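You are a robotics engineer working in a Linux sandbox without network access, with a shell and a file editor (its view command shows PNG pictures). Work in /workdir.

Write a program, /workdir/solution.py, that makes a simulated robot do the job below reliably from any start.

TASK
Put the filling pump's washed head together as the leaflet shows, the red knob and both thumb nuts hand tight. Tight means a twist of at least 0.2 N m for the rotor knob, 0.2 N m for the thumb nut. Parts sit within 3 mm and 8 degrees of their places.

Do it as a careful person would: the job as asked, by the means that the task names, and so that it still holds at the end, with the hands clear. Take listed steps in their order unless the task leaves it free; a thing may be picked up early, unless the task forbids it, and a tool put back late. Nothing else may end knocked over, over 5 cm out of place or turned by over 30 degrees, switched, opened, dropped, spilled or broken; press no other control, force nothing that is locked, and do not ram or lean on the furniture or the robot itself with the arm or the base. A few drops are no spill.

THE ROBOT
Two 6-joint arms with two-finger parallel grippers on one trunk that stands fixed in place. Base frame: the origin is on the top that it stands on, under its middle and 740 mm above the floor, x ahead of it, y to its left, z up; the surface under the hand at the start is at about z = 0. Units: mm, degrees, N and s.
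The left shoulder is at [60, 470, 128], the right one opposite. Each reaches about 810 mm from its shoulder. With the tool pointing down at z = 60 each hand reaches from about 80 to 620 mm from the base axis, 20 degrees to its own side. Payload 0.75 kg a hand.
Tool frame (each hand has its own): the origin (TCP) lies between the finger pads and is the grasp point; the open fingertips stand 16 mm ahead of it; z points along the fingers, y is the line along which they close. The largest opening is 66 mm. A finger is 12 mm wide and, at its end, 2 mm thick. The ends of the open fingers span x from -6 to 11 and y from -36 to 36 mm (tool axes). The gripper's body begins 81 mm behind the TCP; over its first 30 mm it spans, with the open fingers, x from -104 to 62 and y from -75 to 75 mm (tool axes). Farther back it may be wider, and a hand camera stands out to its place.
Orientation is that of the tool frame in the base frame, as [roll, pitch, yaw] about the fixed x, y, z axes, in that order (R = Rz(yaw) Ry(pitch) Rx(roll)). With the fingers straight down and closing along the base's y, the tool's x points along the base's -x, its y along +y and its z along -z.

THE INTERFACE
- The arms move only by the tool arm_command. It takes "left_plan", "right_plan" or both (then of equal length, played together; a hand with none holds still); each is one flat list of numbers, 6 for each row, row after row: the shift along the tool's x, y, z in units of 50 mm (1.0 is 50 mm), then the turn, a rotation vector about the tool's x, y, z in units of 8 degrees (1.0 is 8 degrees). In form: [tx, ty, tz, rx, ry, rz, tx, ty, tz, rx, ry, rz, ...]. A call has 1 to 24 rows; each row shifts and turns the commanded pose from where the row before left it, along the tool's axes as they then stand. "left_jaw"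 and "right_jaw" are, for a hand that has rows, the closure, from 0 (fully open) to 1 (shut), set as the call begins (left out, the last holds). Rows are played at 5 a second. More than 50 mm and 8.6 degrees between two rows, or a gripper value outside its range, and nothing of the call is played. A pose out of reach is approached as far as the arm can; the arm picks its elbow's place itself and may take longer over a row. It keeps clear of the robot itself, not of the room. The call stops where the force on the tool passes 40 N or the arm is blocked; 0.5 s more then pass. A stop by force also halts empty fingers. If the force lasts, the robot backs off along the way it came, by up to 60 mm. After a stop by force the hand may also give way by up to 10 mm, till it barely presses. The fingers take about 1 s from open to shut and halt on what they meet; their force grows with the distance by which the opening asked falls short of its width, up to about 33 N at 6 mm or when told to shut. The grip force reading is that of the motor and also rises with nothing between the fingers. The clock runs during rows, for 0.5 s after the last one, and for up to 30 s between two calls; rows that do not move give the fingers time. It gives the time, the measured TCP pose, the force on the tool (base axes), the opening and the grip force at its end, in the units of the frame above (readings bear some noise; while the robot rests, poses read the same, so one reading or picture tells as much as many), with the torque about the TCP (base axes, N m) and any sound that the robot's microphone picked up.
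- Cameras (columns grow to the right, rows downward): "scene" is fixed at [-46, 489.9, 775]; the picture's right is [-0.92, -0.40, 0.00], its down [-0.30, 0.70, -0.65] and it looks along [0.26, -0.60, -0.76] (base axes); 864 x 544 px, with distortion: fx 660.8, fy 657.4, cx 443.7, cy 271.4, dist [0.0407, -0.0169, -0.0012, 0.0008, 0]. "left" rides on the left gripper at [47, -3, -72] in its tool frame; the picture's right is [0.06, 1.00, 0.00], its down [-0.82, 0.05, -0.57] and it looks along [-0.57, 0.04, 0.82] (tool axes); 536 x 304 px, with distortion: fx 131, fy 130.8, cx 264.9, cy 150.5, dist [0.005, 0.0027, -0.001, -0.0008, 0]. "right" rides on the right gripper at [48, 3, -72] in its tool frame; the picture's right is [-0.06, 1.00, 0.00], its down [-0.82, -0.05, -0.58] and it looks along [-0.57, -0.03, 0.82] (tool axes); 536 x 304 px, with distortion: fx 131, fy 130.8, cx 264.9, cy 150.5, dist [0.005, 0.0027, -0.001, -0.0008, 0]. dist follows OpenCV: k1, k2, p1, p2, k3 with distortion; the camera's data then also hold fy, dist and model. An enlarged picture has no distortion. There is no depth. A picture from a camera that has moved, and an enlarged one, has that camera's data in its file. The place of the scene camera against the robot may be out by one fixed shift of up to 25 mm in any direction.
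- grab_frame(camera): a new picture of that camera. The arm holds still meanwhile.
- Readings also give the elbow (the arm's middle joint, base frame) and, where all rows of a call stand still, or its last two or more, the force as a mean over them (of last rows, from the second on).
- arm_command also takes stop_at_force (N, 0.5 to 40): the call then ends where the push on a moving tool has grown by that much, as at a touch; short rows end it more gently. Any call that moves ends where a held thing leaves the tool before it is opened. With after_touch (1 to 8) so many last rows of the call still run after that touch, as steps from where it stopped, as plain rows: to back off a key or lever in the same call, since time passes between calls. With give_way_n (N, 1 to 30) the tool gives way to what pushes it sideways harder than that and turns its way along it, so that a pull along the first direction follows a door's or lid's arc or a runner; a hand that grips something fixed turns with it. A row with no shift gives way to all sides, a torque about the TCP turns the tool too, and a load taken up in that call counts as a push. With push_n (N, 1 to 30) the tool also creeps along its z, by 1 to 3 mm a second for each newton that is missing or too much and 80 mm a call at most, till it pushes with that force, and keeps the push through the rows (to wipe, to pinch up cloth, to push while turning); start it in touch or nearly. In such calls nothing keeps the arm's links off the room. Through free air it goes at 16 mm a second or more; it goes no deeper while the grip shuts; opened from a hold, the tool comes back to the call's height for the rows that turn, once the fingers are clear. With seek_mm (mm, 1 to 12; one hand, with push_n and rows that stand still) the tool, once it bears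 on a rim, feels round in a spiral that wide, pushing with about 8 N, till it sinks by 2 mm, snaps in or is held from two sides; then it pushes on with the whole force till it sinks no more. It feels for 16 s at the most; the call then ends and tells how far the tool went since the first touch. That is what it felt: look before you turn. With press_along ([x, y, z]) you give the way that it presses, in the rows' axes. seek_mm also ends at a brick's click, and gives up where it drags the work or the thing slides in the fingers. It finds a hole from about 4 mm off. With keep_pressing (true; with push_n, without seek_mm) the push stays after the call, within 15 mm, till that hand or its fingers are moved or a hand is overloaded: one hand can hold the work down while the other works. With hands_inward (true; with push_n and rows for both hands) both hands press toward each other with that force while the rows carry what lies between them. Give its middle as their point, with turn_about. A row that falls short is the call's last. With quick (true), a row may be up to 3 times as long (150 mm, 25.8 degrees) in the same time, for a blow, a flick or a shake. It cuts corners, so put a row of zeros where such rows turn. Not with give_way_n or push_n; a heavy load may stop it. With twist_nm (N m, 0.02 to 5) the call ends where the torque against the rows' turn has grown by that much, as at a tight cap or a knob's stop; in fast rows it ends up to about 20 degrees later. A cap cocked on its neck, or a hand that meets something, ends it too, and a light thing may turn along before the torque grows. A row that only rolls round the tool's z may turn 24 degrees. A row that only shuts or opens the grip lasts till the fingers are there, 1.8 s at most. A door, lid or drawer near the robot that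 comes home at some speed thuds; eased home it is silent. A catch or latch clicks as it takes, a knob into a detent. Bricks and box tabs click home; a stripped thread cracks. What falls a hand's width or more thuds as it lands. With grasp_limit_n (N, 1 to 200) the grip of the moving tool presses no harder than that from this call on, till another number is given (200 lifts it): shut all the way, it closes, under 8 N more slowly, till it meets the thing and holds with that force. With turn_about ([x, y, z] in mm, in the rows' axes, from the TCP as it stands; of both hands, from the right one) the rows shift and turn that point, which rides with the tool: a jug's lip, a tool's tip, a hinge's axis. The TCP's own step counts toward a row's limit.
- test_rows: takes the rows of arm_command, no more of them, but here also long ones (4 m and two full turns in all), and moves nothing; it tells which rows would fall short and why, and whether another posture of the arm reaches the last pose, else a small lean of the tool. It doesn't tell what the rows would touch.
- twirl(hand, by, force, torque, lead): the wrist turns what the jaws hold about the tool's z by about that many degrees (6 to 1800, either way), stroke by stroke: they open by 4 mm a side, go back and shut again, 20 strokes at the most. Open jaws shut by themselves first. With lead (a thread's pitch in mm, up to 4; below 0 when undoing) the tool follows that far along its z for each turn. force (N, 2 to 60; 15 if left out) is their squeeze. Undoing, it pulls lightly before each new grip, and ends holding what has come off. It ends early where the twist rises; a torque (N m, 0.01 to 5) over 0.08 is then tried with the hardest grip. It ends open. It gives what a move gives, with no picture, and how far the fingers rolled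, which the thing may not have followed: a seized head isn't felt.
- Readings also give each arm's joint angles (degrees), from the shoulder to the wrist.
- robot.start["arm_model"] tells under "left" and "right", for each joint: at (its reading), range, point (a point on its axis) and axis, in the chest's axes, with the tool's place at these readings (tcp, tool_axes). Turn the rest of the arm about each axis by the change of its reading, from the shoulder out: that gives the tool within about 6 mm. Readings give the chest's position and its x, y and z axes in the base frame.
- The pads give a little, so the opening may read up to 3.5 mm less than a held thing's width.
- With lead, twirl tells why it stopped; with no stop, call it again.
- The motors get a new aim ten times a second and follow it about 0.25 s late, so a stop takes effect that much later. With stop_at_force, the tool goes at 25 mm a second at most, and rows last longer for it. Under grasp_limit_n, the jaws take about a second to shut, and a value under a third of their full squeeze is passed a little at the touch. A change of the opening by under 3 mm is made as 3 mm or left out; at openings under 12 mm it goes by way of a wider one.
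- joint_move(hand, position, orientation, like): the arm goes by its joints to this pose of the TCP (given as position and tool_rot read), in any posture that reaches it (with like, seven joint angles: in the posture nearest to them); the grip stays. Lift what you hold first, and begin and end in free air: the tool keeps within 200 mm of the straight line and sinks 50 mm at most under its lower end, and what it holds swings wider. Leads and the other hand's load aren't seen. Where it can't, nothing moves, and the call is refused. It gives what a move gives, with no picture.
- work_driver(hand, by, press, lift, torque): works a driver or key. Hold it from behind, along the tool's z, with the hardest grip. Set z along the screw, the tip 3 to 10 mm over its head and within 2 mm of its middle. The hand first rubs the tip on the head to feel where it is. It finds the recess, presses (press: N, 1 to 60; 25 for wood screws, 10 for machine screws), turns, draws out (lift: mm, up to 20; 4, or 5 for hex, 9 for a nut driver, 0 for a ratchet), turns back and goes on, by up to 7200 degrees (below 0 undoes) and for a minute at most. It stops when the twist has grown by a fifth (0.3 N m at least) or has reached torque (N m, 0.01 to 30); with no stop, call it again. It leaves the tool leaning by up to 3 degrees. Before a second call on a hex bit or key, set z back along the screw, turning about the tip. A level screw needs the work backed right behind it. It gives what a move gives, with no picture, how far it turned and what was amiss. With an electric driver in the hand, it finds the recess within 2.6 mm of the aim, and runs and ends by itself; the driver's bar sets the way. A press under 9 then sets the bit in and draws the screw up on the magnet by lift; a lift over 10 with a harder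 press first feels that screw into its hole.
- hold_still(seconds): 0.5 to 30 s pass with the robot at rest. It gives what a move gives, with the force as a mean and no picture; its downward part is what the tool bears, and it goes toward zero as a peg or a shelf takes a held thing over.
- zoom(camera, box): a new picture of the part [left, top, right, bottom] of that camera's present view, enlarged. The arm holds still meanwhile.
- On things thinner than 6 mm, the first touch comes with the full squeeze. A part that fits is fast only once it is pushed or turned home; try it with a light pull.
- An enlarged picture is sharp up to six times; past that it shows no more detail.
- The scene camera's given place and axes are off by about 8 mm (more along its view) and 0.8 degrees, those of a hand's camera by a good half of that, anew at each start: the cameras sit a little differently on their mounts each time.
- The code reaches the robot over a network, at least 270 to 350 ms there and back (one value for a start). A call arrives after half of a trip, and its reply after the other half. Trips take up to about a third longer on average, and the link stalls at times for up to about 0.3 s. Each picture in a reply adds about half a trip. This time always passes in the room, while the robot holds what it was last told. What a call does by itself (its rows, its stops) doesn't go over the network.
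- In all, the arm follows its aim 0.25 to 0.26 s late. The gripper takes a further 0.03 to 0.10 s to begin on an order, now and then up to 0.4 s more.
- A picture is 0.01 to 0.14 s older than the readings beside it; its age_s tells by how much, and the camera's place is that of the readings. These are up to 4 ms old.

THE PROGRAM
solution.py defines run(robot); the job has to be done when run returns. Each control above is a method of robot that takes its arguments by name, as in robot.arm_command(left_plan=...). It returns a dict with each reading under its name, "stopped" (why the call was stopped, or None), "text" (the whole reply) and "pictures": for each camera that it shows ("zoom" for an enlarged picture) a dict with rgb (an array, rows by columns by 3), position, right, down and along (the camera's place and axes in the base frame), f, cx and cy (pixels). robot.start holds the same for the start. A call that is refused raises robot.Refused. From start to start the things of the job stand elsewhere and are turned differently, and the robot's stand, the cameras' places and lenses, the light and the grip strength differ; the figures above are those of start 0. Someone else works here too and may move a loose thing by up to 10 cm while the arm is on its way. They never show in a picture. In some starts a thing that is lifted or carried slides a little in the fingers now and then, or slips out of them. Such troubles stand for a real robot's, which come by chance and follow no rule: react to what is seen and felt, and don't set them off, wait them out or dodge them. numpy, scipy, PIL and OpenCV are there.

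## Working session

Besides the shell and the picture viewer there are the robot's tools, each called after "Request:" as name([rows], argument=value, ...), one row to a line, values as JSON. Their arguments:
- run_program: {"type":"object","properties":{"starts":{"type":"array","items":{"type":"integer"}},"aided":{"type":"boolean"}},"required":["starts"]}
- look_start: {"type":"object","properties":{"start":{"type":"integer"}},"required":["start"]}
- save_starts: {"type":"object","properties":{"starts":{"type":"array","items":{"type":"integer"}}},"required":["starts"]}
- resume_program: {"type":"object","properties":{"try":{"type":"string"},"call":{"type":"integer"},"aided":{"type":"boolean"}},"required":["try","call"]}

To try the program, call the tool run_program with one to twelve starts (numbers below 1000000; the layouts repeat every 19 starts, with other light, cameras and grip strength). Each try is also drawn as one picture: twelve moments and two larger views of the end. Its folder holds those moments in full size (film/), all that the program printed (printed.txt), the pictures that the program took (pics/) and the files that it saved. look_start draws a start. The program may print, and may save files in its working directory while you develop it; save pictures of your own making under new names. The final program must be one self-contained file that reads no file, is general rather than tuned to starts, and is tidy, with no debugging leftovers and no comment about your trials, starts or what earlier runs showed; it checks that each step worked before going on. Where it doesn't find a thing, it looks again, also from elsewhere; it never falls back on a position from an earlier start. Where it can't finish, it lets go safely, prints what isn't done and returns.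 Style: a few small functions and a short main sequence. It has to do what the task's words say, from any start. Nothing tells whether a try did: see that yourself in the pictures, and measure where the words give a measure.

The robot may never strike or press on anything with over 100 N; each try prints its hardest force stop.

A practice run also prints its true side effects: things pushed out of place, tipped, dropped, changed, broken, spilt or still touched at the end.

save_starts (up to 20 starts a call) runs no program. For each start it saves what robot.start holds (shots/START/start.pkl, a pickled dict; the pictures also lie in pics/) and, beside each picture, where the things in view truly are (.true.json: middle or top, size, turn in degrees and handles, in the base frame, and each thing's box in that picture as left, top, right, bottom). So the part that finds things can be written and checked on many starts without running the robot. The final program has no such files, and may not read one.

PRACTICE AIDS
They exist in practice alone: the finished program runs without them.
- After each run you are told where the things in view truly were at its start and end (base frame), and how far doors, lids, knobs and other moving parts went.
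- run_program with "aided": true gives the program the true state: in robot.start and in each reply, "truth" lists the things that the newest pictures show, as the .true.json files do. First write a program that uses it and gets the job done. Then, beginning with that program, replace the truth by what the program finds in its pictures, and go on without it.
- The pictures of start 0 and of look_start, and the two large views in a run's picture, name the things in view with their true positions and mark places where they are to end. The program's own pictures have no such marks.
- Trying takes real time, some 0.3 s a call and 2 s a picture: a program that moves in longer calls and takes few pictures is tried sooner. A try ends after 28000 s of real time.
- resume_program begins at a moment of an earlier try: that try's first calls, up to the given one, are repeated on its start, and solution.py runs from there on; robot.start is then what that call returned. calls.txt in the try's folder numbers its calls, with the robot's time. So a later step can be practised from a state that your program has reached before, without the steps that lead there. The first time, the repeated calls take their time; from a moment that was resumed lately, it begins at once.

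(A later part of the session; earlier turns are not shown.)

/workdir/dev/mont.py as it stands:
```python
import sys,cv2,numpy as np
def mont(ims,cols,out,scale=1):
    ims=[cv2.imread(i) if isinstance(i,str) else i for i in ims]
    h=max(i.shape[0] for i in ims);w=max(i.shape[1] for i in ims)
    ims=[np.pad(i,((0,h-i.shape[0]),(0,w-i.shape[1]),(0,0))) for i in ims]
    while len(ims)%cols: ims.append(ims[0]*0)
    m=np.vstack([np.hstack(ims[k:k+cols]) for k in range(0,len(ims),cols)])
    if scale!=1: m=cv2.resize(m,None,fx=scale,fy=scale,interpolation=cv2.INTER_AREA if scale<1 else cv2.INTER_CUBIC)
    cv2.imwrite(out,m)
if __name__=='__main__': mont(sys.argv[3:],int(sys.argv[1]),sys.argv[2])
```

Request:
run_program(starts=[19,20,23,24,25,26,27,28,29,30,36,37], aided=true)

```text
start 19: the program ran to its end; ended at 1371 s after 811 calls; force stops 0; side effects: none; picture: runs/021_start19/film.png
truly, at the start (base frame, mm): filling pump middle [224.0, -56.0, 62.0], turned -94.0 degrees; pump rotor middle [340.0, 197.0, 24.0], turned 84.0 degrees; pump roller middle [100.0, 205.0, 8.0], turned 92.0 degrees; pump roller middle [211.0, 192.0, 16.0], turned -113.0 degrees; pump roller middle [102.0, 125.0, 8.0], turned 98.0 degrees; pump roller middle [135.0, 90.0, 16.0], turned -170.0 degrees; rotor disc middle [332.0, 88.0, 10.0], turned 81.0 degrees; tube track middle [305.0, -282.0, 29.0], turned 176.0 degrees; pump cover middle [118.0, -265.0, 18.0], turned 144.0 degrees; rotor knob middle [211.0, 123.0, 16.0], turned -180.0 degrees; thumb nut middle [208.0, 269.0, 8.0], turned 119.0 degrees; thumb nut middle [265.0, 132.0, 13.0], turned 81.0 degrees; rotor parts board middle [225.0, 165.0, 8.0], turned -90.0 degrees; filling pump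 leaflet middle [521.0, -120.0, 133.0], turned -92.0 degrees; track parts board middle [235.0, -265.0, 3.0], turned -90.0 degrees; teal t-shirt middle [493.0, 378.0, 44.0], its own corners (two of the hem, then the upper outer ends) [[587.0, 386.0, 4.0], [482.0, 359.0, 2.0], [573.0, 507.0, 12.0], [562.0, 318.0, 1.0]], the middle of its top edge [383.0, 410.0, 5.0], 12% lying open
truly, at the end (base frame, mm): filling pump middle [224.0, -56.0, 62.0], turned -94.0 degrees; pump rotor middle [225.0, -56.0, 84.0], turned -4.0 degrees; pump roller middle [206.0, -55.0, 86.0], turned -162.0 degrees; pump roller middle [242.0, -58.0, 86.0], turned 3.0 degrees; rotor disc middle [225.0, -56.0, 101.0], turned -95.0 degrees; tube track middle [254.0, -58.0, 85.0], turned -94.0 degrees; pump cover middle [230.0, -56.0, 120.0], turned -94.0 degrees; rotor knob middle [224.0, -56.0, 116.0], turned -68.0 degrees; thumb nut middle [226.0, -106.0, 120.0], turned -105.0 degrees; thumb nut middle [204.0, 107.0, 13.0], turned 96.0 degrees; teal t-shirt middle [493.0, 378.0, 44.0], its own corners (two of the hem, then the upper outer ends) [[587.0, 386.0, 4.0], [482.0, 359.0, 2.0], [573.0, 507.0, 12.0], [562.0, 318.0, 1.0]], the middle of its top edge [383.0, 410.0, 5.0], 12% lying open; track parts board middle [235.0, -265.0, 3.0], turned -90.0 degrees; green t-shirt middle [482.0, -494.0, 46.0], its own corners (two of the hem, then the upper outer ends) [[383.0, -451.0, 2.0], [415.0, -469.0, 1.0], [385.0, -533.0, 30.0], [385.0, -519.0, 4.0]], the middle of its top edge [540.0, -515.0, 79.0], 12% lying open; rotor parts board middle [225.0, 165.0, 8.0], turned -90.0 degrees; filling pump leaflet middle [521.0, -120.0, 133.0], turned -92.0 degrees
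trying again: no steady way to grip the roller
trying again: the track doesn't go on
trying again: the thumb nut isn't where it was
trying again: the thumb nut isn't where it was
trying again: the thumb nut isn't where it was
trying again: the thumb nut isn't where it was
trying again: the thumb nut is out of reach
trying again: the thumb nut is out of reach
trying again: the thumb nut is out of reach
trying again: the thumb nut is out of reach
trying again: the thumb nut is out of reach
the thumb nut couldn't be fitted; not done: thumb nut

start 20: the program ran to its end; ended at 453 s after 253 calls; force stops 0; side effects: none; picture: runs/021_start20/film.png
truly, at the start (base frame, mm): filling pump middle [171.0, 41.0, 62.0], turned 98.0 degrees; pump rotor middle [280.0, 310.0, 26.0], turned -78.0 degrees; pump roller middle [111.0, 366.0, 10.0], turned -24.0 degrees; pump roller middle [172.0, 262.0, 16.0], turned 81.0 degrees; pump roller middle [98.0, 272.0, 8.0], turned 106.0 degrees; pump roller middle [173.0, 350.0, 16.0], turned 96.0 degrees; rotor disc middle [263.0, 205.0, 11.0], turned 179.0 degrees; tube track middle [304.0, -165.0, 29.0], turned -90.0 degrees; pump cover middle [190.0, -138.0, 19.0], turned -74.0 degrees; rotor knob middle [217.0, 325.0, 16.0], turned -90.0 degrees; thumb nut middle [217.0, 265.0, 13.0], turned -90.0 degrees; thumb nut middle [124.0, 319.0, 13.0], turned 176.0 degrees; rotor parts board middle [225.0, 265.0, 8.0], turned -90.0 degrees; green t-shirt middle [481.0, -394.0, 46.0], its own corners (two of the hem, then the upper outer ends) [[383.0, -351.0, 2.0], [415.0, -370.0, 1.0], [385.0, -434.0, 30.0], [385.0, -419.0, 4.0]], the middle of its top edge [540.0, -415.0, 79.0], 12% lying open; teal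 t-shirt middle [493.0, 477.0, 44.0], its own corners (two of the hem, then the upper outer ends) [[587.0, 486.0, 4.0], [483.0, 458.0, 2.0], [574.0, 606.0, 12.0], [562.0, 418.0, 1.0]], the middle of its top edge [383.0, 510.0, 5.0], 12% lying open; track parts board middle [235.0, -165.0, 3.0], turned -90.0 degrees
truly, at the end (base frame, mm): filling pump middle [171.0, 41.0, 62.0], turned 98.0 degrees; pump rotor middle [171.0, 41.0, 84.0], turned -172.0 degrees; pump roller middle [111.0, 366.0, 10.0], turned -24.0 degrees; pump roller middle [172.0, 262.0, 16.0], turned 81.0 degrees; pump roller middle [169.0, 59.0, 86.0], turned 30.0 degrees; pump roller middle [173.0, 350.0, 16.0], turned 96.0 degrees; rotor disc middle [263.0, 205.0, 11.0], turned 179.0 degrees; tube track middle [304.0, -165.0, 29.0], turned -90.0 degrees; pump cover middle [190.0, -138.0, 19.0], turned -74.0 degrees; rotor knob middle [217.0, 325.0, 16.0], turned -90.0 degrees; thumb nut middle [217.0, 265.0, 13.0], turned -90.0 degrees; thumb nut middle [124.0, 319.0, 13.0], turned 176.0 degrees; green t-shirt middle [481.0, -394.0, 46.0], its own corners (two of the hem, then the upper outer ends) [[383.0, -351.0, 2.0], [415.0, -370.0, 1.0], [385.0, -434.0, 30.0], [385.0, -419.0, 4.0]], the middle of its top edge [540.0, -415.0, 79.0], 12% lying open; rotor parts board middle [225.0, 265.0, 8.0], turned -90.0 degrees; teal t-shirt middle [493.0, 477.0, 44.0], its own corners (two of the hem, then the upper outer ends) [[587.0, 486.0, 4.0], [483.0, 458.0, 2.0], [574.0, 606.0, 12.0], [562.0, 418.0, 1.0]], the middle of its top edge [383.0, 510.0, 5.0], 12% lying open; track parts board middle [235.0, -165.0, 3.0], turned -90.0 degrees
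trying again: the left arm fell short
trying again: the left arm fell short
trying again: the left arm fell short
trying again: the left arm fell short
trying again: the left arm fell short
trying again: the left arm fell short
trying again: the left arm fell short
trying again: the left arm fell short
the roller couldn't be fitted; not done: roller, roller, roller, disc, knob, track, cover, thumb nut, thumb nut

start 23: the program ran to its end; ended at 1277 s after 700 calls; force stops 1, the hardest at 40 N; side effects: none; picture: runs/021_start23/film.png
truly, at the start (base frame, mm): filling pump middle [225.0, -50.0, 62.0], turned -90.0 degrees; pump rotor middle [130.0, 262.0, 25.0], turned -141.0 degrees; pump roller middle [216.0, 116.0, 16.0], turned 52.0 degrees; pump roller middle [349.0, 213.0, 8.0], turned 89.0 degrees; pump roller middle [204.0, 54.0, 8.0], turned 176.0 degrees; pump roller middle [165.0, 97.0, 16.0], turned -90.0 degrees; rotor disc middle [280.0, 120.0, 11.0], turned -110.0 degrees; tube track middle [304.0, -281.0, 29.0], turned 92.0 degrees; pump cover middle [158.0, -261.0, 19.0], turned 55.0 degrees; rotor knob middle [217.0, 225.0, 16.0], turned -90.0 degrees; thumb nut middle [112.0, 159.0, 10.0], turned 116.0 degrees; thumb nut middle [112.0, 107.0, 10.0], turned 154.0 degrees; teal t-shirt middle [493.0, 377.0, 44.0], its own corners (two of the hem, then the upper outer ends) [[587.0, 386.0, 4.0], [483.0, 358.0, 2.0], [574.0, 506.0, 12.0], [562.0, 318.0, 1.0]], the middle of its top edge [383.0, 410.0, 5.0], 12% lying open; filling pump leaflet middle [518.0, -13.0, 133.0], turned -92.0 degrees; rotor parts board middle [225.0, 165.0, 8.0], turned -90.0 degrees; track parts board middle [239.0, -267.0, 3.0],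 turned -82.0 degrees
truly, at the end (base frame, mm): filling pump middle [225.0, -50.0, 62.0], turned -90.0 degrees; pump rotor middle [225.0, -50.0, 84.0], turned -1.0 degrees; pump roller middle [244.0, -51.0, 86.0], turned 156.0 degrees; pump roller middle [207.0, -50.0, 86.0], turned 126.0 degrees; rotor disc middle [225.0, -51.0, 101.0], turned -1.0 degrees; tube track middle [254.0, -51.0, 85.0], turned -90.0 degrees; pump cover middle [230.0, -49.0, 120.0], turned -90.0 degrees; rotor knob middle [225.0, -50.0, 116.0], turned 67.0 degrees; thumb nut middle [112.0, 159.0, 10.0], turned 116.0 degrees; thumb nut middle [231.0, -100.0, 120.0], turned -153.0 degrees; teal t-shirt middle [493.0, 377.0, 44.0], its own corners (two of the hem, then the upper outer ends) [[587.0, 386.0, 4.0], [483.0, 358.0, 2.0], [574.0, 506.0, 12.0], [562.0, 318.0, 1.0]], the middle of its top edge [383.0, 410.0, 5.0], 12% lying open; track parts board middle [239.0, -268.0, 3.0], turned -82.0 degrees; green t-shirt middle [481.0, -494.0, 46.0], its own corners (two of the hem, then the upper outer ends) [[383.0, -451.0, 2.0], [415.0, -470.0, 1.0], [385.0, -534.0, 30.0], [385.0, -519.0, 4.0]], the middle of its top edge [540.0, -515.0, 79.0], 12% lying open; rotor parts board middle [225.0, 165.0, 8.0], turned -90.0 degrees
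trying again: the thumb nut isn't where it was
trying again: the thumb nut isn't where it was
trying again: the thumb nut isn't where it was
trying again: the thumb nut isn't where it was
trying again: stopped in row 17 (left hand): the force on the tool passed its limit at 40 N (the readings are from after the stop); the commanded pose is now the measured one
trying again: the thumb nut isn't where it was
trying again: the thumb nut isn't where it was
trying again: the thumb nut isn't where it was
the thumb nut couldn't be fitted; not done: thumb nut

start 24: the program ran to its end; ended at 967 s after 464 calls; force stops 0; side effects: none; picture: runs/021_start24/film.png
truly, at the start (base frame, mm): filling pump middle [225.0, -50.0, 62.0], turned -90.0 degrees; pump rotor middle [280.0, 210.0, 26.0], turned -78.0 degrees; pump roller middle [220.0, 55.0, 8.0], turned 5.0 degrees; pump roller middle [99.0, 102.0, 8.0], turned 93.0 degrees; pump roller middle [107.0, 122.0, 8.0], turned 128.0 degrees; pump roller middle [164.0, 257.0, 16.0], turned -11.0 degrees; rotor disc middle [329.0, 119.0, 11.0], turned 167.0 degrees; tube track middle [289.0, -228.0, 29.0], turned 76.0 degrees; pump cover middle [143.0, -267.0, 19.0], turned 57.0 degrees; rotor knob middle [206.0, 197.0, 16.0], turned 32.0 degrees; thumb nut middle [113.0, 201.0, 10.0], turned 82.0 degrees; thumb nut middle [217.0, 105.0, 13.0], turned -90.0 degrees; filling pump leaflet middle [492.0, -118.0, 133.0], turned -91.0 degrees; rotor parts board middle [225.0, 165.0, 8.0], turned -90.0 degrees; teal t-shirt middle [493.0, 377.0, 44.0], its own corners (two of the hem, then the upper outer ends) [[587.0, 386.0, 4.0], [483.0, 358.0, 2.0], [574.0, 506.0, 12.0], [562.0, 318.0, 1.0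]], the middle of its top edge [383.0, 410.0, 5.0], 12% lying open; track parts board middle [235.0, -265.0, 3.0], turned -90.0 degrees
truly, at the end (base frame, mm): filling pump middle [225.0, -50.0, 62.0], turned -90.0 degrees; pump rotor middle [225.0, -50.0, 84.0], turned -180.0 degrees; pump roller middle [225.0, -32.0, 86.0], turned -146.0 degrees; pump roller middle [98.0, 93.0, 8.0], turned 65.0 degrees; pump roller middle [243.0, -50.0, 86.0], turned -98.0 degrees; pump roller middle [225.0, -69.0, 86.0], turned -23.0 degrees; rotor disc middle [328.0, 119.0, 11.0], turned 167.0 degrees; tube track middle [289.0, -228.0, 29.0], turned 76.0 degrees; pump cover middle [143.0, -267.0, 19.0], turned 57.0 degrees; rotor knob middle [205.0, 197.0, 16.0], turned 32.0 degrees; thumb nut middle [112.0, 201.0, 10.0], turned 82.0 degrees; thumb nut middle [216.0, 105.0, 13.0], turned -90.0 degrees; teal t-shirt middle [493.0, 377.0, 44.0], its own corners (two of the hem, then the upper outer ends) [[587.0, 386.0, 4.0], [483.0, 358.0, 2.0], [574.0, 506.0, 12.0], [562.0, 318.0, 1.0]], the middle of its top edge [383.0, 410.0, 5.0], 12% lying open; track parts board middle [235.0, -265.0, 3.0], turned -90.0 degrees; green t-shirt middle [481.0, -494.0, 46.0], its own corners (two of the hem, then the upper outer ends) [[383.0, -451.0, 2.0], [415.0, -470.0, 1.0], [385.0, -534.0, 30.0], [385.0, -519.0, 4.0]], the middle of its top edge [540.0, -515.0, 79.0], 12% lying open; rotor parts board middle [224.0, 165.0, 8.0], turned -90.0 degrees
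trying again: the roller isn't where it was
trying again: the roller isn't where it was
trying again: no steady way to grip the roller
trying again: no steady way to grip the roller
trying again: no steady way to grip the roller
trying again: no steady way to grip the roller
trying again: no steady way to grip the roller
trying again: no steady way to grip the roller
trying again: no steady way to grip the roller
the roller couldn't be fitted; not done: roller, disc, knob, track, cover, thumb nut, thumb nut

start 25: the program ran to its end; ended at 1091 s after 638 calls; force stops 0; side effects: none; picture: runs/021_start25/film.png
truly, at the start (base frame, mm): filling pump middle [225.0, 0.0, 62.0], turned -90.0 degrees; pump rotor middle [315.0, 303.0, 26.0], turned -53.0 degrees; pump roller middle [327.0, 226.0, 16.0], turned 126.0 degrees; pump roller middle [126.0, 247.0, 16.0], turned -90.0 degrees; pump roller middle [135.0, 320.0, 10.0], turned -180.0 degrees; pump roller middle [246.0, 254.0, 16.0], turned 46.0 degrees; rotor disc middle [297.0, 135.0, 11.0], turned 58.0 degrees; tube track middle [292.0, -166.0, 29.0], turned 98.0 degrees; pump cover middle [120.0, -204.0, 19.0], turned 90.0 degrees; rotor knob middle [93.0, 213.0, 12.0], turned 79.0 degrees; thumb nut middle [169.0, 266.0, 13.0], turned -43.0 degrees; thumb nut middle [193.0, 144.0, 13.0], turned -173.0 degrees; teal t-shirt middle [493.0, 427.0, 44.0], its own corners (two of the hem, then the upper outer ends) [[587.0, 436.0, 4.0], [483.0, 408.0, 2.0], [574.0, 556.0, 12.0], [562.0, 368.0, 1.0]], the middle of its top edge [383.0, 460.0, 5.0], 12% lying open; rotor parts board middle [225.0, 215.0, 8.0], turned -90.0 degrees; green t-shirt middle [481.0, -444.0, 46.0],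 its own corners (two of the hem, then the upper outer ends) [[383.0, -401.0, 2.0], [415.0, -420.0, 1.0], [385.0, -484.0, 30.0], [385.0, -469.0, 4.0]], the middle of its top edge [540.0, -465.0, 79.0], 12% lying open; track parts board middle [235.0, -215.0, 3.0], turned -90.0 degrees
truly, at the end (base frame, mm): filling pump middle [225.0, 0.0, 62.0], turned -90.0 degrees; pump rotor middle [226.0, 0.0, 84.0], turned 0.0 degrees; pump roller middle [244.0, 0.0, 86.0], turned -68.0 degrees; pump roller middle [208.0, 0.0, 86.0], turned 165.0 degrees; pump roller middle [225.0, -18.0, 86.0], turned -67.0 degrees; rotor disc middle [226.0, 0.0, 101.0], turned -90.0 degrees; tube track middle [254.0, 0.0, 85.0], turned -89.0 degrees; pump cover middle [230.0, 0.0, 120.0], turned -91.0 degrees; rotor knob middle [225.0, 0.0, 116.0], turned -33.0 degrees; thumb nut middle [231.0, -50.0, 120.0], turned -165.0 degrees; thumb nut middle [231.0, 50.0, 120.0], turned -59.0 degrees; teal t-shirt middle [493.0, 427.0, 44.0], its own corners (two of the hem, then the upper outer ends) [[587.0, 436.0, 4.0], [483.0, 408.0, 2.0], [574.0, 556.0, 12.0], [562.0, 368.0, 1.0]], the middle of its top edge [383.0, 460.0, 5.0], 12% lying open; green t-shirt middle [481.0, -444.0, 46.0], its own corners (two of the hem, then the upper outer ends) [[383.0, -401.0, 2.0], [415.0, -420.0, 1.0], [385.0, -484.0, 30.0], [385.0, -469.0, 4.0]], the middle of its top edge [540.0, -465.0, 79.0], 12% lying open; track parts board middle [235.0, -215.0, 3.0], turned -90.0 degrees; rotor parts board middle [225.0, 215.0, 8.0], turned -90.0 degrees; filling pump leaflet middle [496.0, -91.0, 133.0], turned -95.0 degrees

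start 26: the program ran to its end; ended at 1392 s after 807 calls; force stops 0; side effects: none; picture: runs/021_start26/film.png
truly, at the start (base frame, mm): filling pump middle [225.0, -50.0, 62.0], turned -90.0 degrees; pump rotor middle [124.0, 108.0, 26.0], turned 0.0 degrees; pump roller middle [260.0, 95.0, 16.0], turned -87.0 degrees; pump roller middle [322.0, 157.0, 16.0], turned -54.0 degrees; pump roller middle [340.0, 211.0, 10.0], turned 125.0 degrees; pump roller middle [213.0, 164.0, 16.0], turned 76.0 degrees; rotor disc middle [333.0, 104.0, 10.0], turned 95.0 degrees; tube track middle [302.0, -218.0, 29.0], turned -92.0 degrees; pump cover middle [164.0, -287.0, 19.0], turned -123.0 degrees; rotor knob middle [271.0, 141.0, 16.0], turned -28.0 degrees; thumb nut middle [113.0, 229.0, 10.0], turned 149.0 degrees; thumb nut middle [232.0, 230.0, 13.0], turned -144.0 degrees; filling pump leaflet middle [513.0, -87.0, 133.0], turned -94.0 degrees; rotor parts board middle [225.0, 165.0, 8.0], turned -90.0 degrees; track parts board middle [235.0, -265.0, 3.0], turned -90.0 degrees; teal t-shirt middle [493.0, 378.0, 44.0], its own corners (two of the hem, then the upper outer ends) [[587.0, 386.0, 4.0], [482.0, 359.0, 2.0], [573.0, 507.0, 12.0], [562.0, 318.0, 1.0]], the middle of its top edge [383.0, 410.0, 5.0], 12% lying open
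truly, at the end (base frame, mm): filling pump middle [237.0, -66.0, 62.0], turned -99.0 degrees; pump rotor middle [237.0, -66.0, 84.0], turned -99.0 degrees; pump roller middle [240.0, -48.0, 86.0], turned 68.0 degrees; pump roller middle [234.0, -84.0, 86.0], turned -109.0 degrees; pump roller middle [219.0, -63.0, 86.0], turned 114.0 degrees; pump roller middle [255.0, -69.0, 86.0], turned 157.0 degrees; rotor disc middle [237.0, -66.0, 101.0], turned -9.0 degrees; tube track middle [266.0, -71.0, 85.0], turned -99.0 degrees; pump cover middle [242.0, -67.0, 120.0], turned -99.0 degrees; rotor knob middle [237.0, -66.0, 116.0], turned 31.0 degrees; thumb nut middle [251.0, -18.0, 120.0], turned -83.0 degrees; thumb nut middle [236.0, -116.0, 120.0], turned 96.0 degrees; teal t-shirt middle [493.0, 378.0, 44.0], its own corners (two of the hem, then the upper outer ends) [[587.0, 386.0, 4.0], [482.0, 359.0, 2.0], [573.0, 507.0, 12.0], [562.0, 318.0, 1.0]], the middle of its top edge [383.0, 410.0, 5.0], 12% lying open; track parts board middle [235.0, -265.0, 3.0], turned -90.0 degrees; green t-shirt middle [482.0, -494.0, 46.0], its own corners (two of the hem, then the upper outer ends) [[383.0, -451.0, 2.0], [415.0, -469.0, 1.0], [385.0, -533.0, 30.0], [385.0, -519.0, 4.0]], the middle of its top edge [540.0, -515.0, 79.0], 12% lying open; rotor parts board middle [225.0, 165.0, 8.0], turned -90.0 degrees
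trying again: the thumb nut isn't on its thread
trying again: stopped in row 3 (right hand): the held thing left the tool; the commanded pose is now the measured one
trying again: stopped in row 3 (right hand): the held thing left the tool; the commanded pose is now the measured one
trying again: stopped in row 3 (right hand): the held thing left the tool; the commanded pose is now the measured one
trying again: stopped in row 3 (left hand): the held thing left the tool; the commanded pose is now the measured one
trying again: stopped in row 3 (left hand): the held thing left the tool; the commanded pose is now the measured one
trying again: stopped in row 3 (left hand): the held thing left the tool; the commanded pose is now the measured one
trying again: stopped in row 3 (left hand): the held thing left the tool; the commanded pose is now the measured one
the thumb nut couldn't be fitted; not done: thumb nut

start 27: the program ran to its end; ended at 1096 s after 653 calls; force stops 0; side effects: none; picture: runs/021_start27/film.png
truly, at the start (base frame, mm): filling pump middle [340.0, 4.0, 62.0], turned -6.0 degrees; pump rotor middle [404.0, 291.0, 26.0], turned -10.0 degrees; pump roller middle [261.0, 126.0, 16.0], turned 33.0 degrees; pump roller middle [257.0, 291.0, 16.0], turned 141.0 degrees; pump roller middle [368.0, 230.0, 16.0], turned -106.0 degrees; pump roller middle [221.0, 149.0, 16.0], turned -164.0 degrees; rotor disc middle [380.0, 170.0, 11.0], turned -110.0 degrees; tube track middle [404.0, -215.0, 29.0], turned -90.0 degrees; pump cover middle [253.0, -258.0, 19.0], turned 176.0 degrees; rotor knob middle [254.0, 227.0, 16.0], turned 77.0 degrees; thumb nut middle [316.0, 228.0, 13.0], turned 95.0 degrees; thumb nut middle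 [303.0, 151.0, 13.0], turned -149.0 degrees; rotor parts board middle [325.0, 215.0, 8.0], turned -90.0 degrees; green t-shirt middle [581.0, -444.0, 46.0], its own corners (two of the hem, then the upper outer ends) [[483.0, -401.0, 2.0], [515.0, -420.0, 1.0], [485.0, -484.0, 30.0], [485.0, -469.0, 4.0]], the middle of its top edge [640.0, -465.0, 79.0], 12% lying open; track parts board middle [335.0, -215.0, 3.0], turned -90.0 degrees; teal t-shirt middle [593.0, 427.0, 44.0], its own corners (two of the hem, then the upper outer ends) [[687.0, 436.0, 4.0], [583.0, 408.0, 2.0], [674.0, 556.0, 12.0], [662.0, 368.0, 1.0]], the middle of its top edge [483.0, 460.0, 5.0], 12% lying open
truly, at the end (base frame, mm): filling pump middle [340.0, 4.0, 62.0], turned -6.0 degrees; pump rotor middle [340.0, 5.0, 84.0], turned 83.0 degrees; pump roller middle [342.0, 23.0, 86.0], turned 25.0 degrees; pump roller middle [322.0, 6.0, 86.0], turned -150.0 degrees; pump roller middle [358.0, 2.0, 86.0], turned 54.0 degrees; pump roller middle [337.0, -13.0, 86.0], turned -156.0 degrees; rotor disc middle [339.0, 5.0, 101.0], turned -97.0 degrees; tube track middle [342.0, 33.0, 85.0], turned -6.0 degrees; pump cover middle [340.0, 9.0, 120.0], turned -6.0 degrees; rotor knob middle [340.0, 4.0, 116.0], turned 54.0 degrees; thumb nut middle [291.0, 16.0, 120.0], turned 158.0 degrees; thumb nut middle [390.0, 5.0, 120.0], turned 66.0 degrees; rotor parts board middle [327.0, 216.0, 8.0], turned -90.0 degrees; track parts board middle [335.0, -215.0, 3.0], turned -90.0 degrees; teal t-shirt middle [593.0, 427.0, 44.0], its own corners (two of the hem, then the upper outer ends) [[687.0, 436.0, 4.0], [583.0, 408.0, 2.0], [674.0, 556.0, 12.0], [662.0, 368.0, 1.0]], the middle of its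 top edge [483.0, 460.0, 5.0], 12% lying open; green t-shirt middle [581.0, -444.0, 46.0], its own corners (two of the hem, then the upper outer ends) [[483.0, -401.0, 2.0], [515.0, -420.0, 1.0], [485.0, -484.0, 30.0], [485.0, -469.0, 4.0]], the middle of its top edge [640.0, -465.0, 79.0], 12% lying open

start 28: the program ran to its end; ended at 645 s after 354 calls; force stops 0; side effects: none; picture: runs/021_start28/film.png
truly, at the start (base frame, mm): filling pump middle [171.0, -37.0, 62.0], turned -89.0 degrees; pump rotor middle [265.0, 258.0, 26.0], turned 32.0 degrees; pump roller middle [138.0, 259.0, 16.0], turned -115.0 degrees; pump roller middle [177.0, 175.0, 16.0], turned 169.0 degrees; pump roller middle [278.0, 121.0, 16.0], turned 67.0 degrees; pump roller middle [50.0, 174.0, 8.0], turned 85.0 degrees; rotor disc middle [197.0, 102.0, 11.0], turned 91.0 degrees; tube track middle [308.0, -327.0, 29.0], turned 14.0 degrees; pump cover middle [117.0, -287.0, 19.0], turned -68.0 degrees; rotor knob middle [75.0, 216.0, 16.0], turned 32.0 degrees; thumb nut middle [248.0, 182.0, 13.0], turned -91.0 degrees; thumb nut middle [80.0, 134.0, 13.0], turned 93.0 degrees; teal t-shirt middle [443.0, 377.0, 44.0], its own corners (two of the hem, then the upper outer ends) [[537.0, 386.0, 4.0], [433.0, 358.0, 2.0], [524.0, 506.0, 12.0], [512.0, 318.0, 1.0]], the middle of its top edge [333.0, 410.0, 5.0], 12% lying open; green t-shirt middle [431.0, -494.0, 46.0], its own corners (two of the hem, then the upper outer ends) [[333.0, -451.0, 2.0], [365.0, -470.0, 1.0], [335.0, -534.0, 30.0], [335.0, -519.0, 4.0]], the middle of its top edge [490.0, -515.0, 79.0], 12% lying open; track parts board middle [185.0, -265.0, 3.0], turned -90.0 degrees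; rotor parts board middle [175.0, 165.0, 8.0], turned -90.0 degrees
truly, at the end (base frame, mm): filling pump middle [171.0, -37.0, 62.0], turned -89.0 degrees; pump rotor middle [171.0, -38.0, 84.0], turned -89.0 degrees; pump roller middle [171.0, -20.0, 86.0], turned -129.0 degrees; pump roller middle [171.0, -56.0, 86.0], turned 111.0 degrees; pump roller middle [189.0, -37.0, 86.0], turned 114.0 degrees; pump roller middle [-36.0, 154.0, 8.0], turned 89.0 degrees; rotor disc middle [197.0, 102.0, 11.0], turned 91.0 degrees; tube track middle [308.0, -327.0, 29.0], turned 14.0 degrees; pump cover middle [117.0, -287.0, 19.0], turned -68.0 degrees; rotor knob middle [75.0, 216.0, 16.0], turned 32.0 degrees; thumb nut middle [248.0, 182.0, 13.0], turned -91.0 degrees; thumb nut middle [80.0, 134.0, 13.0], turned 93.0 degrees; teal t-shirt middle [443.0, 377.0, 44.0], its own corners (two of the hem, then the upper outer ends) [[537.0, 386.0, 4.0], [433.0, 358.0, 2.0], [524.0, 506.0, 12.0], [512.0, 318.0, 1.0]], the middle of its top edge [333.0, 410.0, 5.0], 12% lying open; green t-shirt middle [431.0, -494.0, 46.0], its own corners (two of the hem, then the upper outer ends) [[333.0, -451.0, 2.0], [365.0, -470.0, 1.0], [335.0, -534.0, 30.0], [335.0, -519.0, 4.0]], the middle of its top edge [490.0, -515.0, 79.0], 12% lying open; track parts board middle [185.0, -265.0, 3.0], turned -90.0 degrees; rotor parts board middle [175.0, 165.0, 8.0], turned -90.0 degrees
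trying again: the left arm fell short
trying again: the roller isn't where it was
trying again: the left arm fell short
trying again: the roller isn't where it was
trying again: no roller was found
trying again: the roller isn't where it was
trying again: no roller was found
trying again: the roller isn't where it was
the roller couldn't be fitted; not done: roller, disc, knob, track, cover, thumb nut, thumb nut

start 29: the program ran to its end; ended at 1158 s after 673 calls; force stops 0; side effects: none; picture: runs/021_start29/film.png
truly, at the start (base frame, mm): filling pump middle [275.0, -50.0, 62.0], turned -90.0 degrees; pump rotor middle [330.0, 210.0, 26.0], turned -78.0 degrees; pump roller middle [373.0, 268.0, 10.0], turned -159.0 degrees; pump roller middle [265.0, 125.0, 16.0], turned -132.0 degrees; pump roller middle [210.0, 278.0, 8.0], turned 10.0 degrees; pump roller middle [304.0, 51.0, 8.0], turned 178.0 degrees; rotor disc middle [375.0, 80.0, 11.0], turned -99.0 degrees; tube track middle [365.0, -228.0, 29.0], turned 77.0 degrees; pump cover middle [210.0, -294.0, 19.0], turned 137.0 degrees; rotor knob middle [267.0, 225.0, 16.0], turned -90.0 degrees; thumb nut middle [171.0, 188.0, 13.0], turned 144.0 degrees; thumb nut middle [251.0, 168.0, 13.0], turned 99.0 degrees; rotor parts board middle [275.0, 165.0, 8.0], turned -90.0 degrees; filling pump leaflet middle [556.0, 23.0, 133.0], turned -90.0 degrees; teal t-shirt middle [543.0, 377.0, 44.0], its own corners (two of the hem, then the upper outer ends) [[637.0, 386.0, 4.0], [533.0, 358.0, 2.0], [624.0, 506.0, 12.0], [612.0, 318.0, 1.0]], the middle of its top edge [433.0, 410.0, 5.0], 12% lying open; track parts board middle [287.0, -267.0, 3.0], turned -93.0 degrees
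truly, at the end (base frame, mm): filling pump middle [275.0, -50.0, 62.0], turned -90.0 degrees; pump rotor middle [275.0, -50.0, 84.0], turned 180.0 degrees; pump roller middle [294.0, -50.0, 86.0], turned 52.0 degrees; pump roller middle [276.0, -68.0, 86.0], turned -107.0 degrees; pump roller middle [257.0, -50.0, 86.0], turned 96.0 degrees; pump roller middle [275.0, -32.0, 86.0], turned 53.0 degrees; rotor disc middle [275.0, -51.0, 101.0], turned 90.0 degrees; tube track middle [304.0, -50.0, 85.0], turned -90.0 degrees; pump cover middle [281.0, -50.0, 120.0], turned -90.0 degrees; rotor knob middle [275.0, -50.0, 116.0], turned -115.0 degrees; thumb nut middle [281.0, 0.0, 120.0], turned 27.0 degrees; thumb nut middle [281.0, -100.0, 120.0], turned -90.0 degrees; track parts board middle [287.0, -267.0, 3.0], turned -93.0 degrees; teal t-shirt middle [543.0, 377.0, 44.0], its own corners (two of the hem, then the upper outer ends) [[637.0, 386.0, 4.0], [533.0, 358.0, 2.0], [624.0, 506.0, 12.0], [612.0, 318.0, 1.0]], the middle of its top edge [433.0, 410.0, 5.0], 12% lying open; green t-shirt middle [531.0, -494.0, 46.0], its own corners (two of the hem, then the upper outer ends) [[433.0, -451.0, 2.0], [465.0, -470.0, 1.0], [435.0, -534.0, 30.0], [435.0, -519.0, 4.0]], the middle of its top edge [590.0, -515.0, 79.0], 12% lying open; rotor parts board middle [276.0, 166.0, 8.0], turned -90.0 degrees

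start 30: the program ran to its end; ended at 1163 s after 661 calls; force stops 0; side effects: none; picture: runs/021_start30/film.png
truly, at the start (base frame, mm): filling pump middle [225.0, -50.0, 62.0], turned -90.0 degrees; pump rotor middle [316.0, 244.0, 26.0], turned -14.0 degrees; pump roller middle [187.0, 85.0, 16.0], turned -67.0 degrees; pump roller middle [102.0, 240.0, 8.0], turned -84.0 degrees; pump roller middle [222.0, 125.0, 16.0], turned 108.0 degrees; pump roller middle [133.0, 104.0, 16.0], turned 47.0 degrees; rotor disc middle [298.0, 95.0, 11.0], turned 24.0 degrees; tube track middle [304.0, -265.0, 29.0], turned -90.0 degrees; pump cover middle [166.0, -230.0, 19.0], turned -58.0 degrees; rotor knob middle [244.0, 202.0, 16.0], turned 2.0 degrees; thumb nut middle [321.0, 162.0, 13.0], turned 63.0 degrees; thumb nut middle [111.0, 176.0, 8.0], turned -62.0 degrees; rotor parts board middle [225.0, 165.0, 8.0], turned -90.0 degrees; teal t-shirt middle [493.0, 377.0, 44.0], its own corners (two of the hem, then the upper outer ends) [[587.0, 386.0, 4.0], [483.0, 358.0, 2.0], [574.0, 506.0, 12.0], [562.0, 318.0, 1.0]], the middle of its top edge [383.0, 410.0, 5.0], 12% lying open; green t-shirt middle [481.0, -494.0, 46.0], its own corners (two of the hem, then the upper outer ends) [[383.0, -451.0, 2.0], [415.0, -470.0, 1.0], [385.0, -534.0, 30.0], [385.0, -519.0, 4.0]], the middle of its top edge [540.0, -515.0, 79.0], 12% lying open; track parts board middle [235.0, -265.0, 3.0], turned -90.0 degrees
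truly, at the end (base frame, mm): filling pump middle [225.0, -50.0, 62.0], turned -90.0 degrees; pump rotor middle [225.0, -50.0, 84.0], turned -180.0 degrees; pump roller middle [225.0, -32.0, 86.0], turned -67.0 degrees; pump roller middle [225.0, -68.0, 86.0], turned -39.0 degrees; rotor disc middle [224.0, -50.0, 101.0], turned -90.0 degrees; tube track middle [254.0, -49.0, 85.0], turned -90.0 degrees; pump cover middle [230.0, -51.0, 120.0], turned -90.0 degrees; rotor knob middle [225.0, -50.0, 116.0], turned 15.0 degrees; thumb nut middle [231.0, -100.0, 120.0], turned -36.0 degrees; thumb nut middle [231.0, 0.0, 120.0], turned 163.0 degrees; teal t-shirt middle [493.0, 377.0, 44.0], its own corners (two of the hem, then the upper outer ends) [[587.0, 386.0, 4.0], [483.0, 358.0, 2.0], [574.0, 506.0, 12.0], [562.0, 318.0, 1.0]], the middle of its top edge [383.0, 410.0, 5.0], 12% lying open; track parts board middle [235.0, -265.0, 3.0], turned -90.0 degrees; green t-shirt middle [481.0, -494.0, 46.0], its own corners (two of the hem, then the upper outer ends) [[383.0, -451.0, 2.0], [415.0, -470.0, 1.0], [385.0, -534.0, 30.0], [385.0, -519.0, 4.0]], the middle of its top edge [540.0, -515.0, 79.0], 12% lying open; rotor parts board middle [225.0, 165.0, 8.0], turned -90.0 degrees; filling pump leaflet middle [497.0, -27.0, 133.0], turned -92.0 degrees

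start 36: the program ran to its end; ended at 1134 s after 672 calls; force stops 0; side effects: none; picture: runs/021_start36/film.png
truly, at the start (base frame, mm): filling pump middle [352.0, -51.0, 62.0], turned 167.0 degrees; pump rotor middle [394.0, 216.0, 26.0], turned -145.0 degrees; pump roller middle [205.0, 185.0, 8.0], turned 91.0 degrees; pump roller middle [210.0, 133.0, 10.0], turned -91.0 degrees; pump roller middle [265.0, 143.0, 16.0], turned -90.0 degrees; pump roller middle [214.0, 270.0, 10.0], turned 100.0 degrees; rotor disc middle [380.0, 120.0, 11.0], turned -110.0 degrees; tube track middle [398.0, -283.0, 29.0], turned 58.0 degrees; pump cover middle [269.0, -317.0, 19.0], turned -86.0 degrees; rotor knob middle [295.0, 225.0, 16.0], turned 111.0 degrees; thumb nut middle [317.0, 165.0, 13.0], turned -90.0 degrees; thumb nut middle [295.0, 100.0, 13.0], turned 20.0 degrees; rotor parts board middle [325.0, 165.0, 8.0], turned -90.0 degrees; track parts board middle [335.0, -261.0, 3.0], turned -90.0 degrees; filling pump leaflet middle [592.0, -47.0, 133.0], turned -89.0 degrees; teal t-shirt middle [593.0, 378.0, 44.0], its own corners (two of the hem, then the upper outer ends) [[687.0, 386.0, 4.0], [582.0, 359.0, 2.0], [673.0, 507.0, 12.0], [662.0, 318.0, 1.0]], the middle of its top edge [483.0, 410.0, 5.0], 12% lying open
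truly, at the end (base frame, mm): filling pump middle [352.0, -51.0, 62.0], turned 167.0 degrees; pump rotor middle [352.0, -51.0, 84.0], turned 77.0 degrees; pump roller middle [334.0, -47.0, 86.0], turned 130.0 degrees; pump roller middle [370.0, -54.0, 86.0], turned -134.0 degrees; pump roller middle [348.0, -68.0, 86.0], turned -85.0 degrees; pump roller middle [356.0, -33.0, 86.0], turned -137.0 degrees; rotor disc middle [352.0, -51.0, 101.0], turned 167.0 degrees; tube track middle [345.0, -79.0, 85.0], turned 167.0 degrees; pump cover middle [351.0, -56.0, 120.0], turned 167.0 degrees; rotor knob middle [352.0, -51.0, 116.0], turned 3.0 degrees; thumb nut middle [302.0, -45.0, 120.0], turned 125.0 degrees; thumb nut middle [399.0, -68.0, 120.0], turned -15.0 degrees; track parts board middle [335.0, -261.0, 3.0], turned -90.0 degrees; rotor parts board middle [326.0, 161.0, 8.0], turned -90.0 degrees; teal t-shirt middle [593.0, 378.0, 44.0], its own corners (two of the hem, then the upper outer ends) [[687.0, 386.0, 4.0], [582.0, 359.0, 2.0], [673.0, 507.0, 12.0], [662.0, 318.0, 1.0]], the middle of its top edge [483.0, 410.0, 5.0], 12% lying open; green t-shirt middle [582.0, -494.0, 46.0], its own corners (two of the hem, then the upper outer ends) [[483.0, -451.0, 2.0], [515.0, -469.0, 1.0], [485.0, -533.0, 30.0], [485.0, -519.0, 4.0]], the middle of its top edge [640.0, -515.0, 79.0], 12% lying open

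start 37: the program ran to its end; ended at 1088 s after 665 calls; force stops 0; side effects: none; picture: runs/021_start37/film.png
truly, at the start (base frame, mm): filling pump middle [183.0, 2.0, 62.0], turned -173.0 degrees; pump rotor middle [280.0, 260.0, 26.0], turned -78.0 degrees; pump roller middle [165.0, 282.0, 16.0], turned -90.0 degrees; pump roller middle [142.0, 139.0, 16.0], turned -97.0 degrees; pump roller middle [174.0, 204.0, 16.0], turned 166.0 degrees; pump roller middle [126.0, 221.0, 16.0], turned -44.0 degrees; rotor disc middle [296.0, 170.0, 11.0], turned 79.0 degrees; tube track middle [304.0, -204.0, 29.0], turned -90.0 degrees; pump cover middle [163.0, -288.0, 19.0], turned 146.0 degrees; rotor knob middle [125.0, 332.0, 12.0], turned -161.0 degrees; thumb nut middle [217.0, 215.0, 13.0], turned -90.0 degrees; thumb nut middle [184.0, 151.0, 13.0], turned -122.0 degrees; teal t-shirt middle [493.0, 427.0, 44.0], its own corners (two of the hem, then the upper outer ends) [[587.0, 436.0, 4.0], [483.0, 408.0, 2.0], [574.0, 556.0, 12.0], [562.0, 368.0, 1.0]], the middle of its top edge [383.0, 460.0, 5.0], 12% lying open; green t-shirt middle [481.0, -444.0, 46.0], its own corners (two of the hem, then the upper outer ends) [[383.0, -401.0, 2.0], [415.0, -420.0, 1.0], [385.0, -484.0, 30.0], [385.0, -469.0, 4.0]], the middle of its top edge [540.0, -465.0, 79.0], 12% lying open; rotor parts board middle [225.0, 215.0, 8.0], turned -90.0 degrees; filling pump leaflet middle [501.0, 48.0, 133.0], turned -86.0 degrees
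truly, at the end (base frame, mm): filling pump middle [183.0, 2.0, 62.0], turned -173.0 degrees; pump rotor middle [183.0, 3.0, 84.0], turned 97.0 degrees; pump roller middle [181.0, 21.0, 86.0], turned -82.0 degrees; rotor disc middle [183.0, 3.0, 101.0], turned -84.0 degrees; tube track middle [186.0, -26.0, 85.0], turned -173.0 degrees; pump cover middle [184.0, -2.0, 120.0], turned -173.0 degrees; rotor knob middle [183.0, 2.0, 116.0], turned 123.0 degrees; thumb nut middle [134.0, -10.0, 120.0], turned -151.0 degrees; thumb nut middle [233.0, 2.0, 120.0], turned 41.0 degrees; teal t-shirt middle [493.0, 427.0, 44.0], its own corners (two of the hem, then the upper outer ends) [[587.0, 436.0, 4.0], [483.0, 408.0, 2.0], [574.0, 556.0, 12.0], [562.0, 368.0, 1.0]], the middle of its top edge [383.0, 460.0, 5.0], 12% lying open; green t-shirt middle [481.0, -444.0, 46.0], its own corners (two of the hem, then the upper outer ends) [[383.0, -401.0, 2.0], [415.0, -420.0, 1.0], [385.0, -484.0, 30.0], [385.0, -469.0, 4.0]], the middle of its top edge [540.0, -465.0, 79.0], 12% lying open; rotor parts board middle [224.0, 216.0, 8.0], turned -90.0 degrees; track parts board middle [235.0, -204.0, 3.0], turned -90.0 degrees; filling pump leaflet middle [501.0, 48.0, 133.0], turned -86.0 degrees
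trying again: the disc isn't where it was
```

```bash
cd /workdir
awk '/===== thumb/{n++} n==2' runs/021_start19/log.txt | grep -v '^  #' | grep -v "Group\|  pump" | cut -c1-130 | head -40; grep found runs/021_start19/log.txt | grep nut; echo; grep found runs/021_start23/log.txt | grep nut;  awk '/===== thumb/{n++} n==2' runs/021_start23/log.txt | grep -v '^  #' | grep -v "Group\|  pump" | cut -c1-130 | head -24
```

```text
===== thumb nut 1199.1
  plan right 20 10.1 final
    v165 NUT 0.18 at [ 235.2 -166.7   76.7] tilt 2.2 yaw -4.2
  TROUBLE the thumb nut isn't where it was
    v167 NUT 0.20 at [230.5 -17.7 127.2] tilt 8.8 yaw -93.2
    v169 NUT 0.19 at [226.4 -14.3 121.7] tilt 6.3 yaw -94.6
  CHECK thumb nut None
  plan right 40 11.2 [ 160.7 -106.6   62.6]
    v174 NUT 0.14 at [ 144.2 -298.4   14.3] tilt 95.1 yaw 80.3
  TROUBLE the thumb nut isn't where it was
    v176 NUT 0.19 at [230.8 -16.5 128.8] tilt 23.6 yaw -94.3
    v178 NUT 0.18 at [225.9 -15.  123.4] tilt 10.4 yaw -95.6
  CHECK thumb nut None
  plan right 30 8.8 final
    v181 NUT 0.14 at [ 136.1 -273.3   11.4] tilt 99.4 yaw 92.7
  TROUBLE the thumb nut isn't where it was
    v183 NUT 0.20 at [230.  -15.1 123.4] tilt 8.1 yaw -94.1
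    v185 NUT 0.18 at [226.4 -14.6 121.5] tilt 5.3 yaw -94.6
  CHECK thumb nut None
  TROUBLE the thumb nut is out of reach
    v188 NUT 0.19 at [230.3 -16.4 126. ] tilt 9.0 yaw -93.8
    v190 NUT 0.17 at [226.5 -11.8 122.1] tilt 22.7 yaw -94.7
  CHECK thumb nut None
  TROUBLE the thumb nut is out of reach
    v192 NUT 0.20 at [231.2 -16.5 129.1] tilt 23.1 yaw -94.3
    v194 NUT 0.18 at [225.8 -15.2 124.5] tilt 10.9 yaw -95.4
  CHECK thumb nut None
  TROUBLE the thumb nut is out of reach
    v196 NUT 0.20 at [230.7 -17.6 127.7] tilt 8.8 yaw -93.6
    v198 NUT 0.19 at [226.6 -13.8 121. ] tilt 9.8 yaw -94.7
  CHECK thumb nut None
  TROUBLE the thumb nut is out of reach
    v200 NUT 0.20 at [230.5 -12.1 122.9] tilt 26.6 yaw -94.3
    v202 NUT 0.18 at [228.8  -9.2 129.1] tilt 20.4 yaw -94.7
  CHECK thumb nut None
  TROUBLE the thumb nut is out of reach
  TROUBLE the thumb nut couldn't be fitted
real 2416 cpu 141
  found thumb nut [265.2 126.2   7.8] 0.82 22
  found thumb nut [205.8 266.5  10.5] 0.74 10

  found thumb nut [107.8 106.7   9.4] 0.74 27
  found thumb nut [441.5 196.9  16.2] 0.62 89
===== thumb nut 971.2
  plan left 60 14.3 [163.2   4.   62.8]
    v127 NUT 0.13 at [454.  182.3  15.4] tilt 96.7 yaw -2.7
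  TROUBLE the thumb nut isn't where it was
    v129 NUT 0.18 at [219.8   4.2 129.5] tilt 11.0 yaw -89.0
    v131 NUT 0.20 at [218.7  -4.4 125.6] tilt 27.9 yaw -88.1
  CHECK thumb nut None
  plan left 70 23.5 [161.8   4.3  62.7]
    BIGMISS left [ 2.6 -0.2 14.5]
    v133 NUT 0.29 at [461.2 191.3  11.7] tilt 90.5 yaw -7.1
  TROUBLE the thumb nut isn't where it was
    v135 NUT 0.18 at [217.5   4.6 129.3] tilt 17.7 yaw -89.4
    v137 NUT 0.19 at [219.6  -6.  121.5] tilt 8.0 yaw -88.9
  CHECK thumb nut None
  plan left 60 13.9 [161.5   4.5  62.7]
    BIGMISS left [-10.8  -9.6   0.3]
    v140 NUT 0.14 at [467.4 184.1  15.6] tilt 89.4 yaw -5.1
  TROUBLE the thumb nut isn't where it was
    v142 NUT 0.17 at [219.3   3.8 126.6] tilt 17.4 yaw -89.4
    v144 NUT 0.20 at [219.2  -4.2 123. ] tilt 26.5 yaw -88.1
  CHECK thumb nut None
  plan left 60 16.0 [161.8   4.3  62.7]
    BIGMISS left [-12.6 -11.1   2.4]
    v147 NUT 0.14 at [467.8 184.9  13.8] tilt 82.4 yaw -3.8
```

```bash
cd /workdir; awk '/===== thumb/{n++} n==1' runs/021_start19/log.txt | grep -v '^  #' | grep -v "Group\|  pump" | cut -c1-130 | head -40; grep -E "found" runs/021_start23/log.txt; grep -n "BOARD" runs/021_start23/log.txt
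```

```text
===== thumb nut 978.4
  plan left 20 20.6 final
    v142 NUT 0.06 at [264.5 142.9   7.8] tilt 38.4 yaw -140.2
  TROUBLE the thumb nut isn't where it was
    v144 NUT 0.23 at [ 223.9 -110.5  121.4] tilt 23.0 yaw -94.3
    v146 NUT 0.24 at [ 222.6 -108.9  122.5] tilt 16.7 yaw -92.0
  CHECK thumb nut None
  plan left 20 3.1 final
    v147 NUT 0.62 at [207.5 267.3   7.1] tilt 7.7 yaw -136.7
  plan left 20 2.5 final
  pick [207.5 267.3   7.1] 8 truth ([208.0, 269.0, 8.0], 7, 118.0)
    v148 NUT 0.60 at [209.3 264.   45.9] tilt 9.3 yaw -137.4
    held [0.1 0.4 1.6] [ 1.3 -0.3 -0.4] 23.3
    v149 NUT 0.57 at [ 223.8 -106.3  138.9] tilt 1.0 yaw 85.6
    held [0.2 0.5 1.3] [ 1.9 -0.9 -0.4] 23.3
    v151 NUT 0.56 at [ 223.1 -107.6  136.5] tilt 0.9 yaw 85.6
    held [0.4 0.6 0.9] [ 1.9  0.2 -0.4] 23.3
    lined [-0.2 -0.7 15.4] turn [-0.   0.1 -0.1]
    lowered True [-0.2  1.1  7.8] turn [ 0.  -0.1 -0.3]
    v154 NUT 0.66 at [ 223.2 -107.7  126.8] tilt 2.1 yaw -94.5
  CHECK thumb nut (array([-0.1, -0.9,  7.1]), np.float64(0.66), np.float64(2.1))
    v155 NUT 0.61 at [ 224.9 -106.1  128.1] tilt 0.6 yaw -94.6
  regrip right left 8.6 off [ 0.9  0.7 -1.3] ([226.0, -106.0, 127.0], 0, -24.0) elbow 83
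    v156 NUT 0.61 at [ 224.9 -105.9  127.5] tilt 0.7 yaw 0.0
  regrip right left 8.0 off [ 0.  -0.1  0.3] ([226.0, -106.0, 127.0], 0, 21.0) elbow 83
    v157 NUT 0.65 at [ 225.  -105.7  126.3] tilt 0.8 yaw 0.0
  regrip right left 6.8 off [-0.8 -0.4  0.1] ([226.0, -106.0, 125.0], 0, 66.0) elbow 83
    v158 NUT 0.70 at [ 224.9 -105.8  125.2] tilt 0.5 yaw -0.0
  regrip right left 5.7 off [ 0.2 -0.8  0.9] ([226.0, -106.0, 124.0], 0, 110.0) elbow 83
    v159 NUT 0.62 at [ 225.  -105.8  124. ] tilt 0.9 yaw 0.0
  regrip right left 4.5 off [-0.4 -0.5 -0.2] ([226.0, -106.0, 123.0], 0, 154.0) elbow 84
    v160 NUT 0.67 at [ 225.  -106.   123.1] tilt 0.6 yaw 0.1
  regrip right left 3.6 off [-0.2  0.3  0.1] ([226.0, -106.0, 122.0], 0, -161.0) elbow 84
    v161 NUT 0.63 at [ 225.3 -105.9  121.9] tilt 0.6 yaw 0.0
  regrip right left 2.4 off [-0.4  0.3  0.9] ([226.0, -106.0, 121.0], 0, -115.0) elbow 84
    v162 NUT 0.64 at [ 225.  -106.   120.8] tilt 1.0 yaw 0.0
  regrip right left 1.3 off [-0.4  0.2 -1.2] ([226.0, -106.0, 120.0], 0, -69.0) elbow 84
  TWIST 0.44 at -119
    v163 NUT 0.65 at [ 224.9 -105.9  120.5] tilt 0.5 yaw 0.0
  regrip right left 1.0 off [ 0.1 -0.   0.1] ([226.0, -106.0, 120.0], 0, -102.0) elbow 84
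  found track [ 301.1 -277.8   29.7] 0.82 0
  found cover [ 155.4 -261.7   17.6] 0.82 0
  found disc [275.2 119.2   9.2] 0.74 1
  found rotor [124.7 263.1  21.8] 0.73 12
  found knob [212.3 226.6  14.2] 0.79 2
  found thumb nut [107.8 106.7   9.4] 0.74 27
  found thumb nut [441.5 196.9  16.2] 0.62 89
  found roller [161.3  97.8  13.7] 0.77 0
  found roller [342.8 211.3   9.6] 0.77 90
  found roller [211.8 115.4  13.4] 0.71 2
  found roller [199.8  52.8   8. ] 0.68 91
32:    v12 BOARD 0.53 at [219.7 166.1   8.2] tilt 0.1 yaw 0.6
```

```bash
cd /workdir; n=$(grep "BOARD" runs/021_start23/log.txt | awk '{print substr($1,2)}'); python3 dev/mont.py 2 /tmp/m.png $(for k in 5 6 7 8; do printf "runs/021_start23/v%03d.jpg " $((n+k)); done) runs/021_start23/v127.jpg runs/021_start23/v133.jpg
```

```text
(no output)
```

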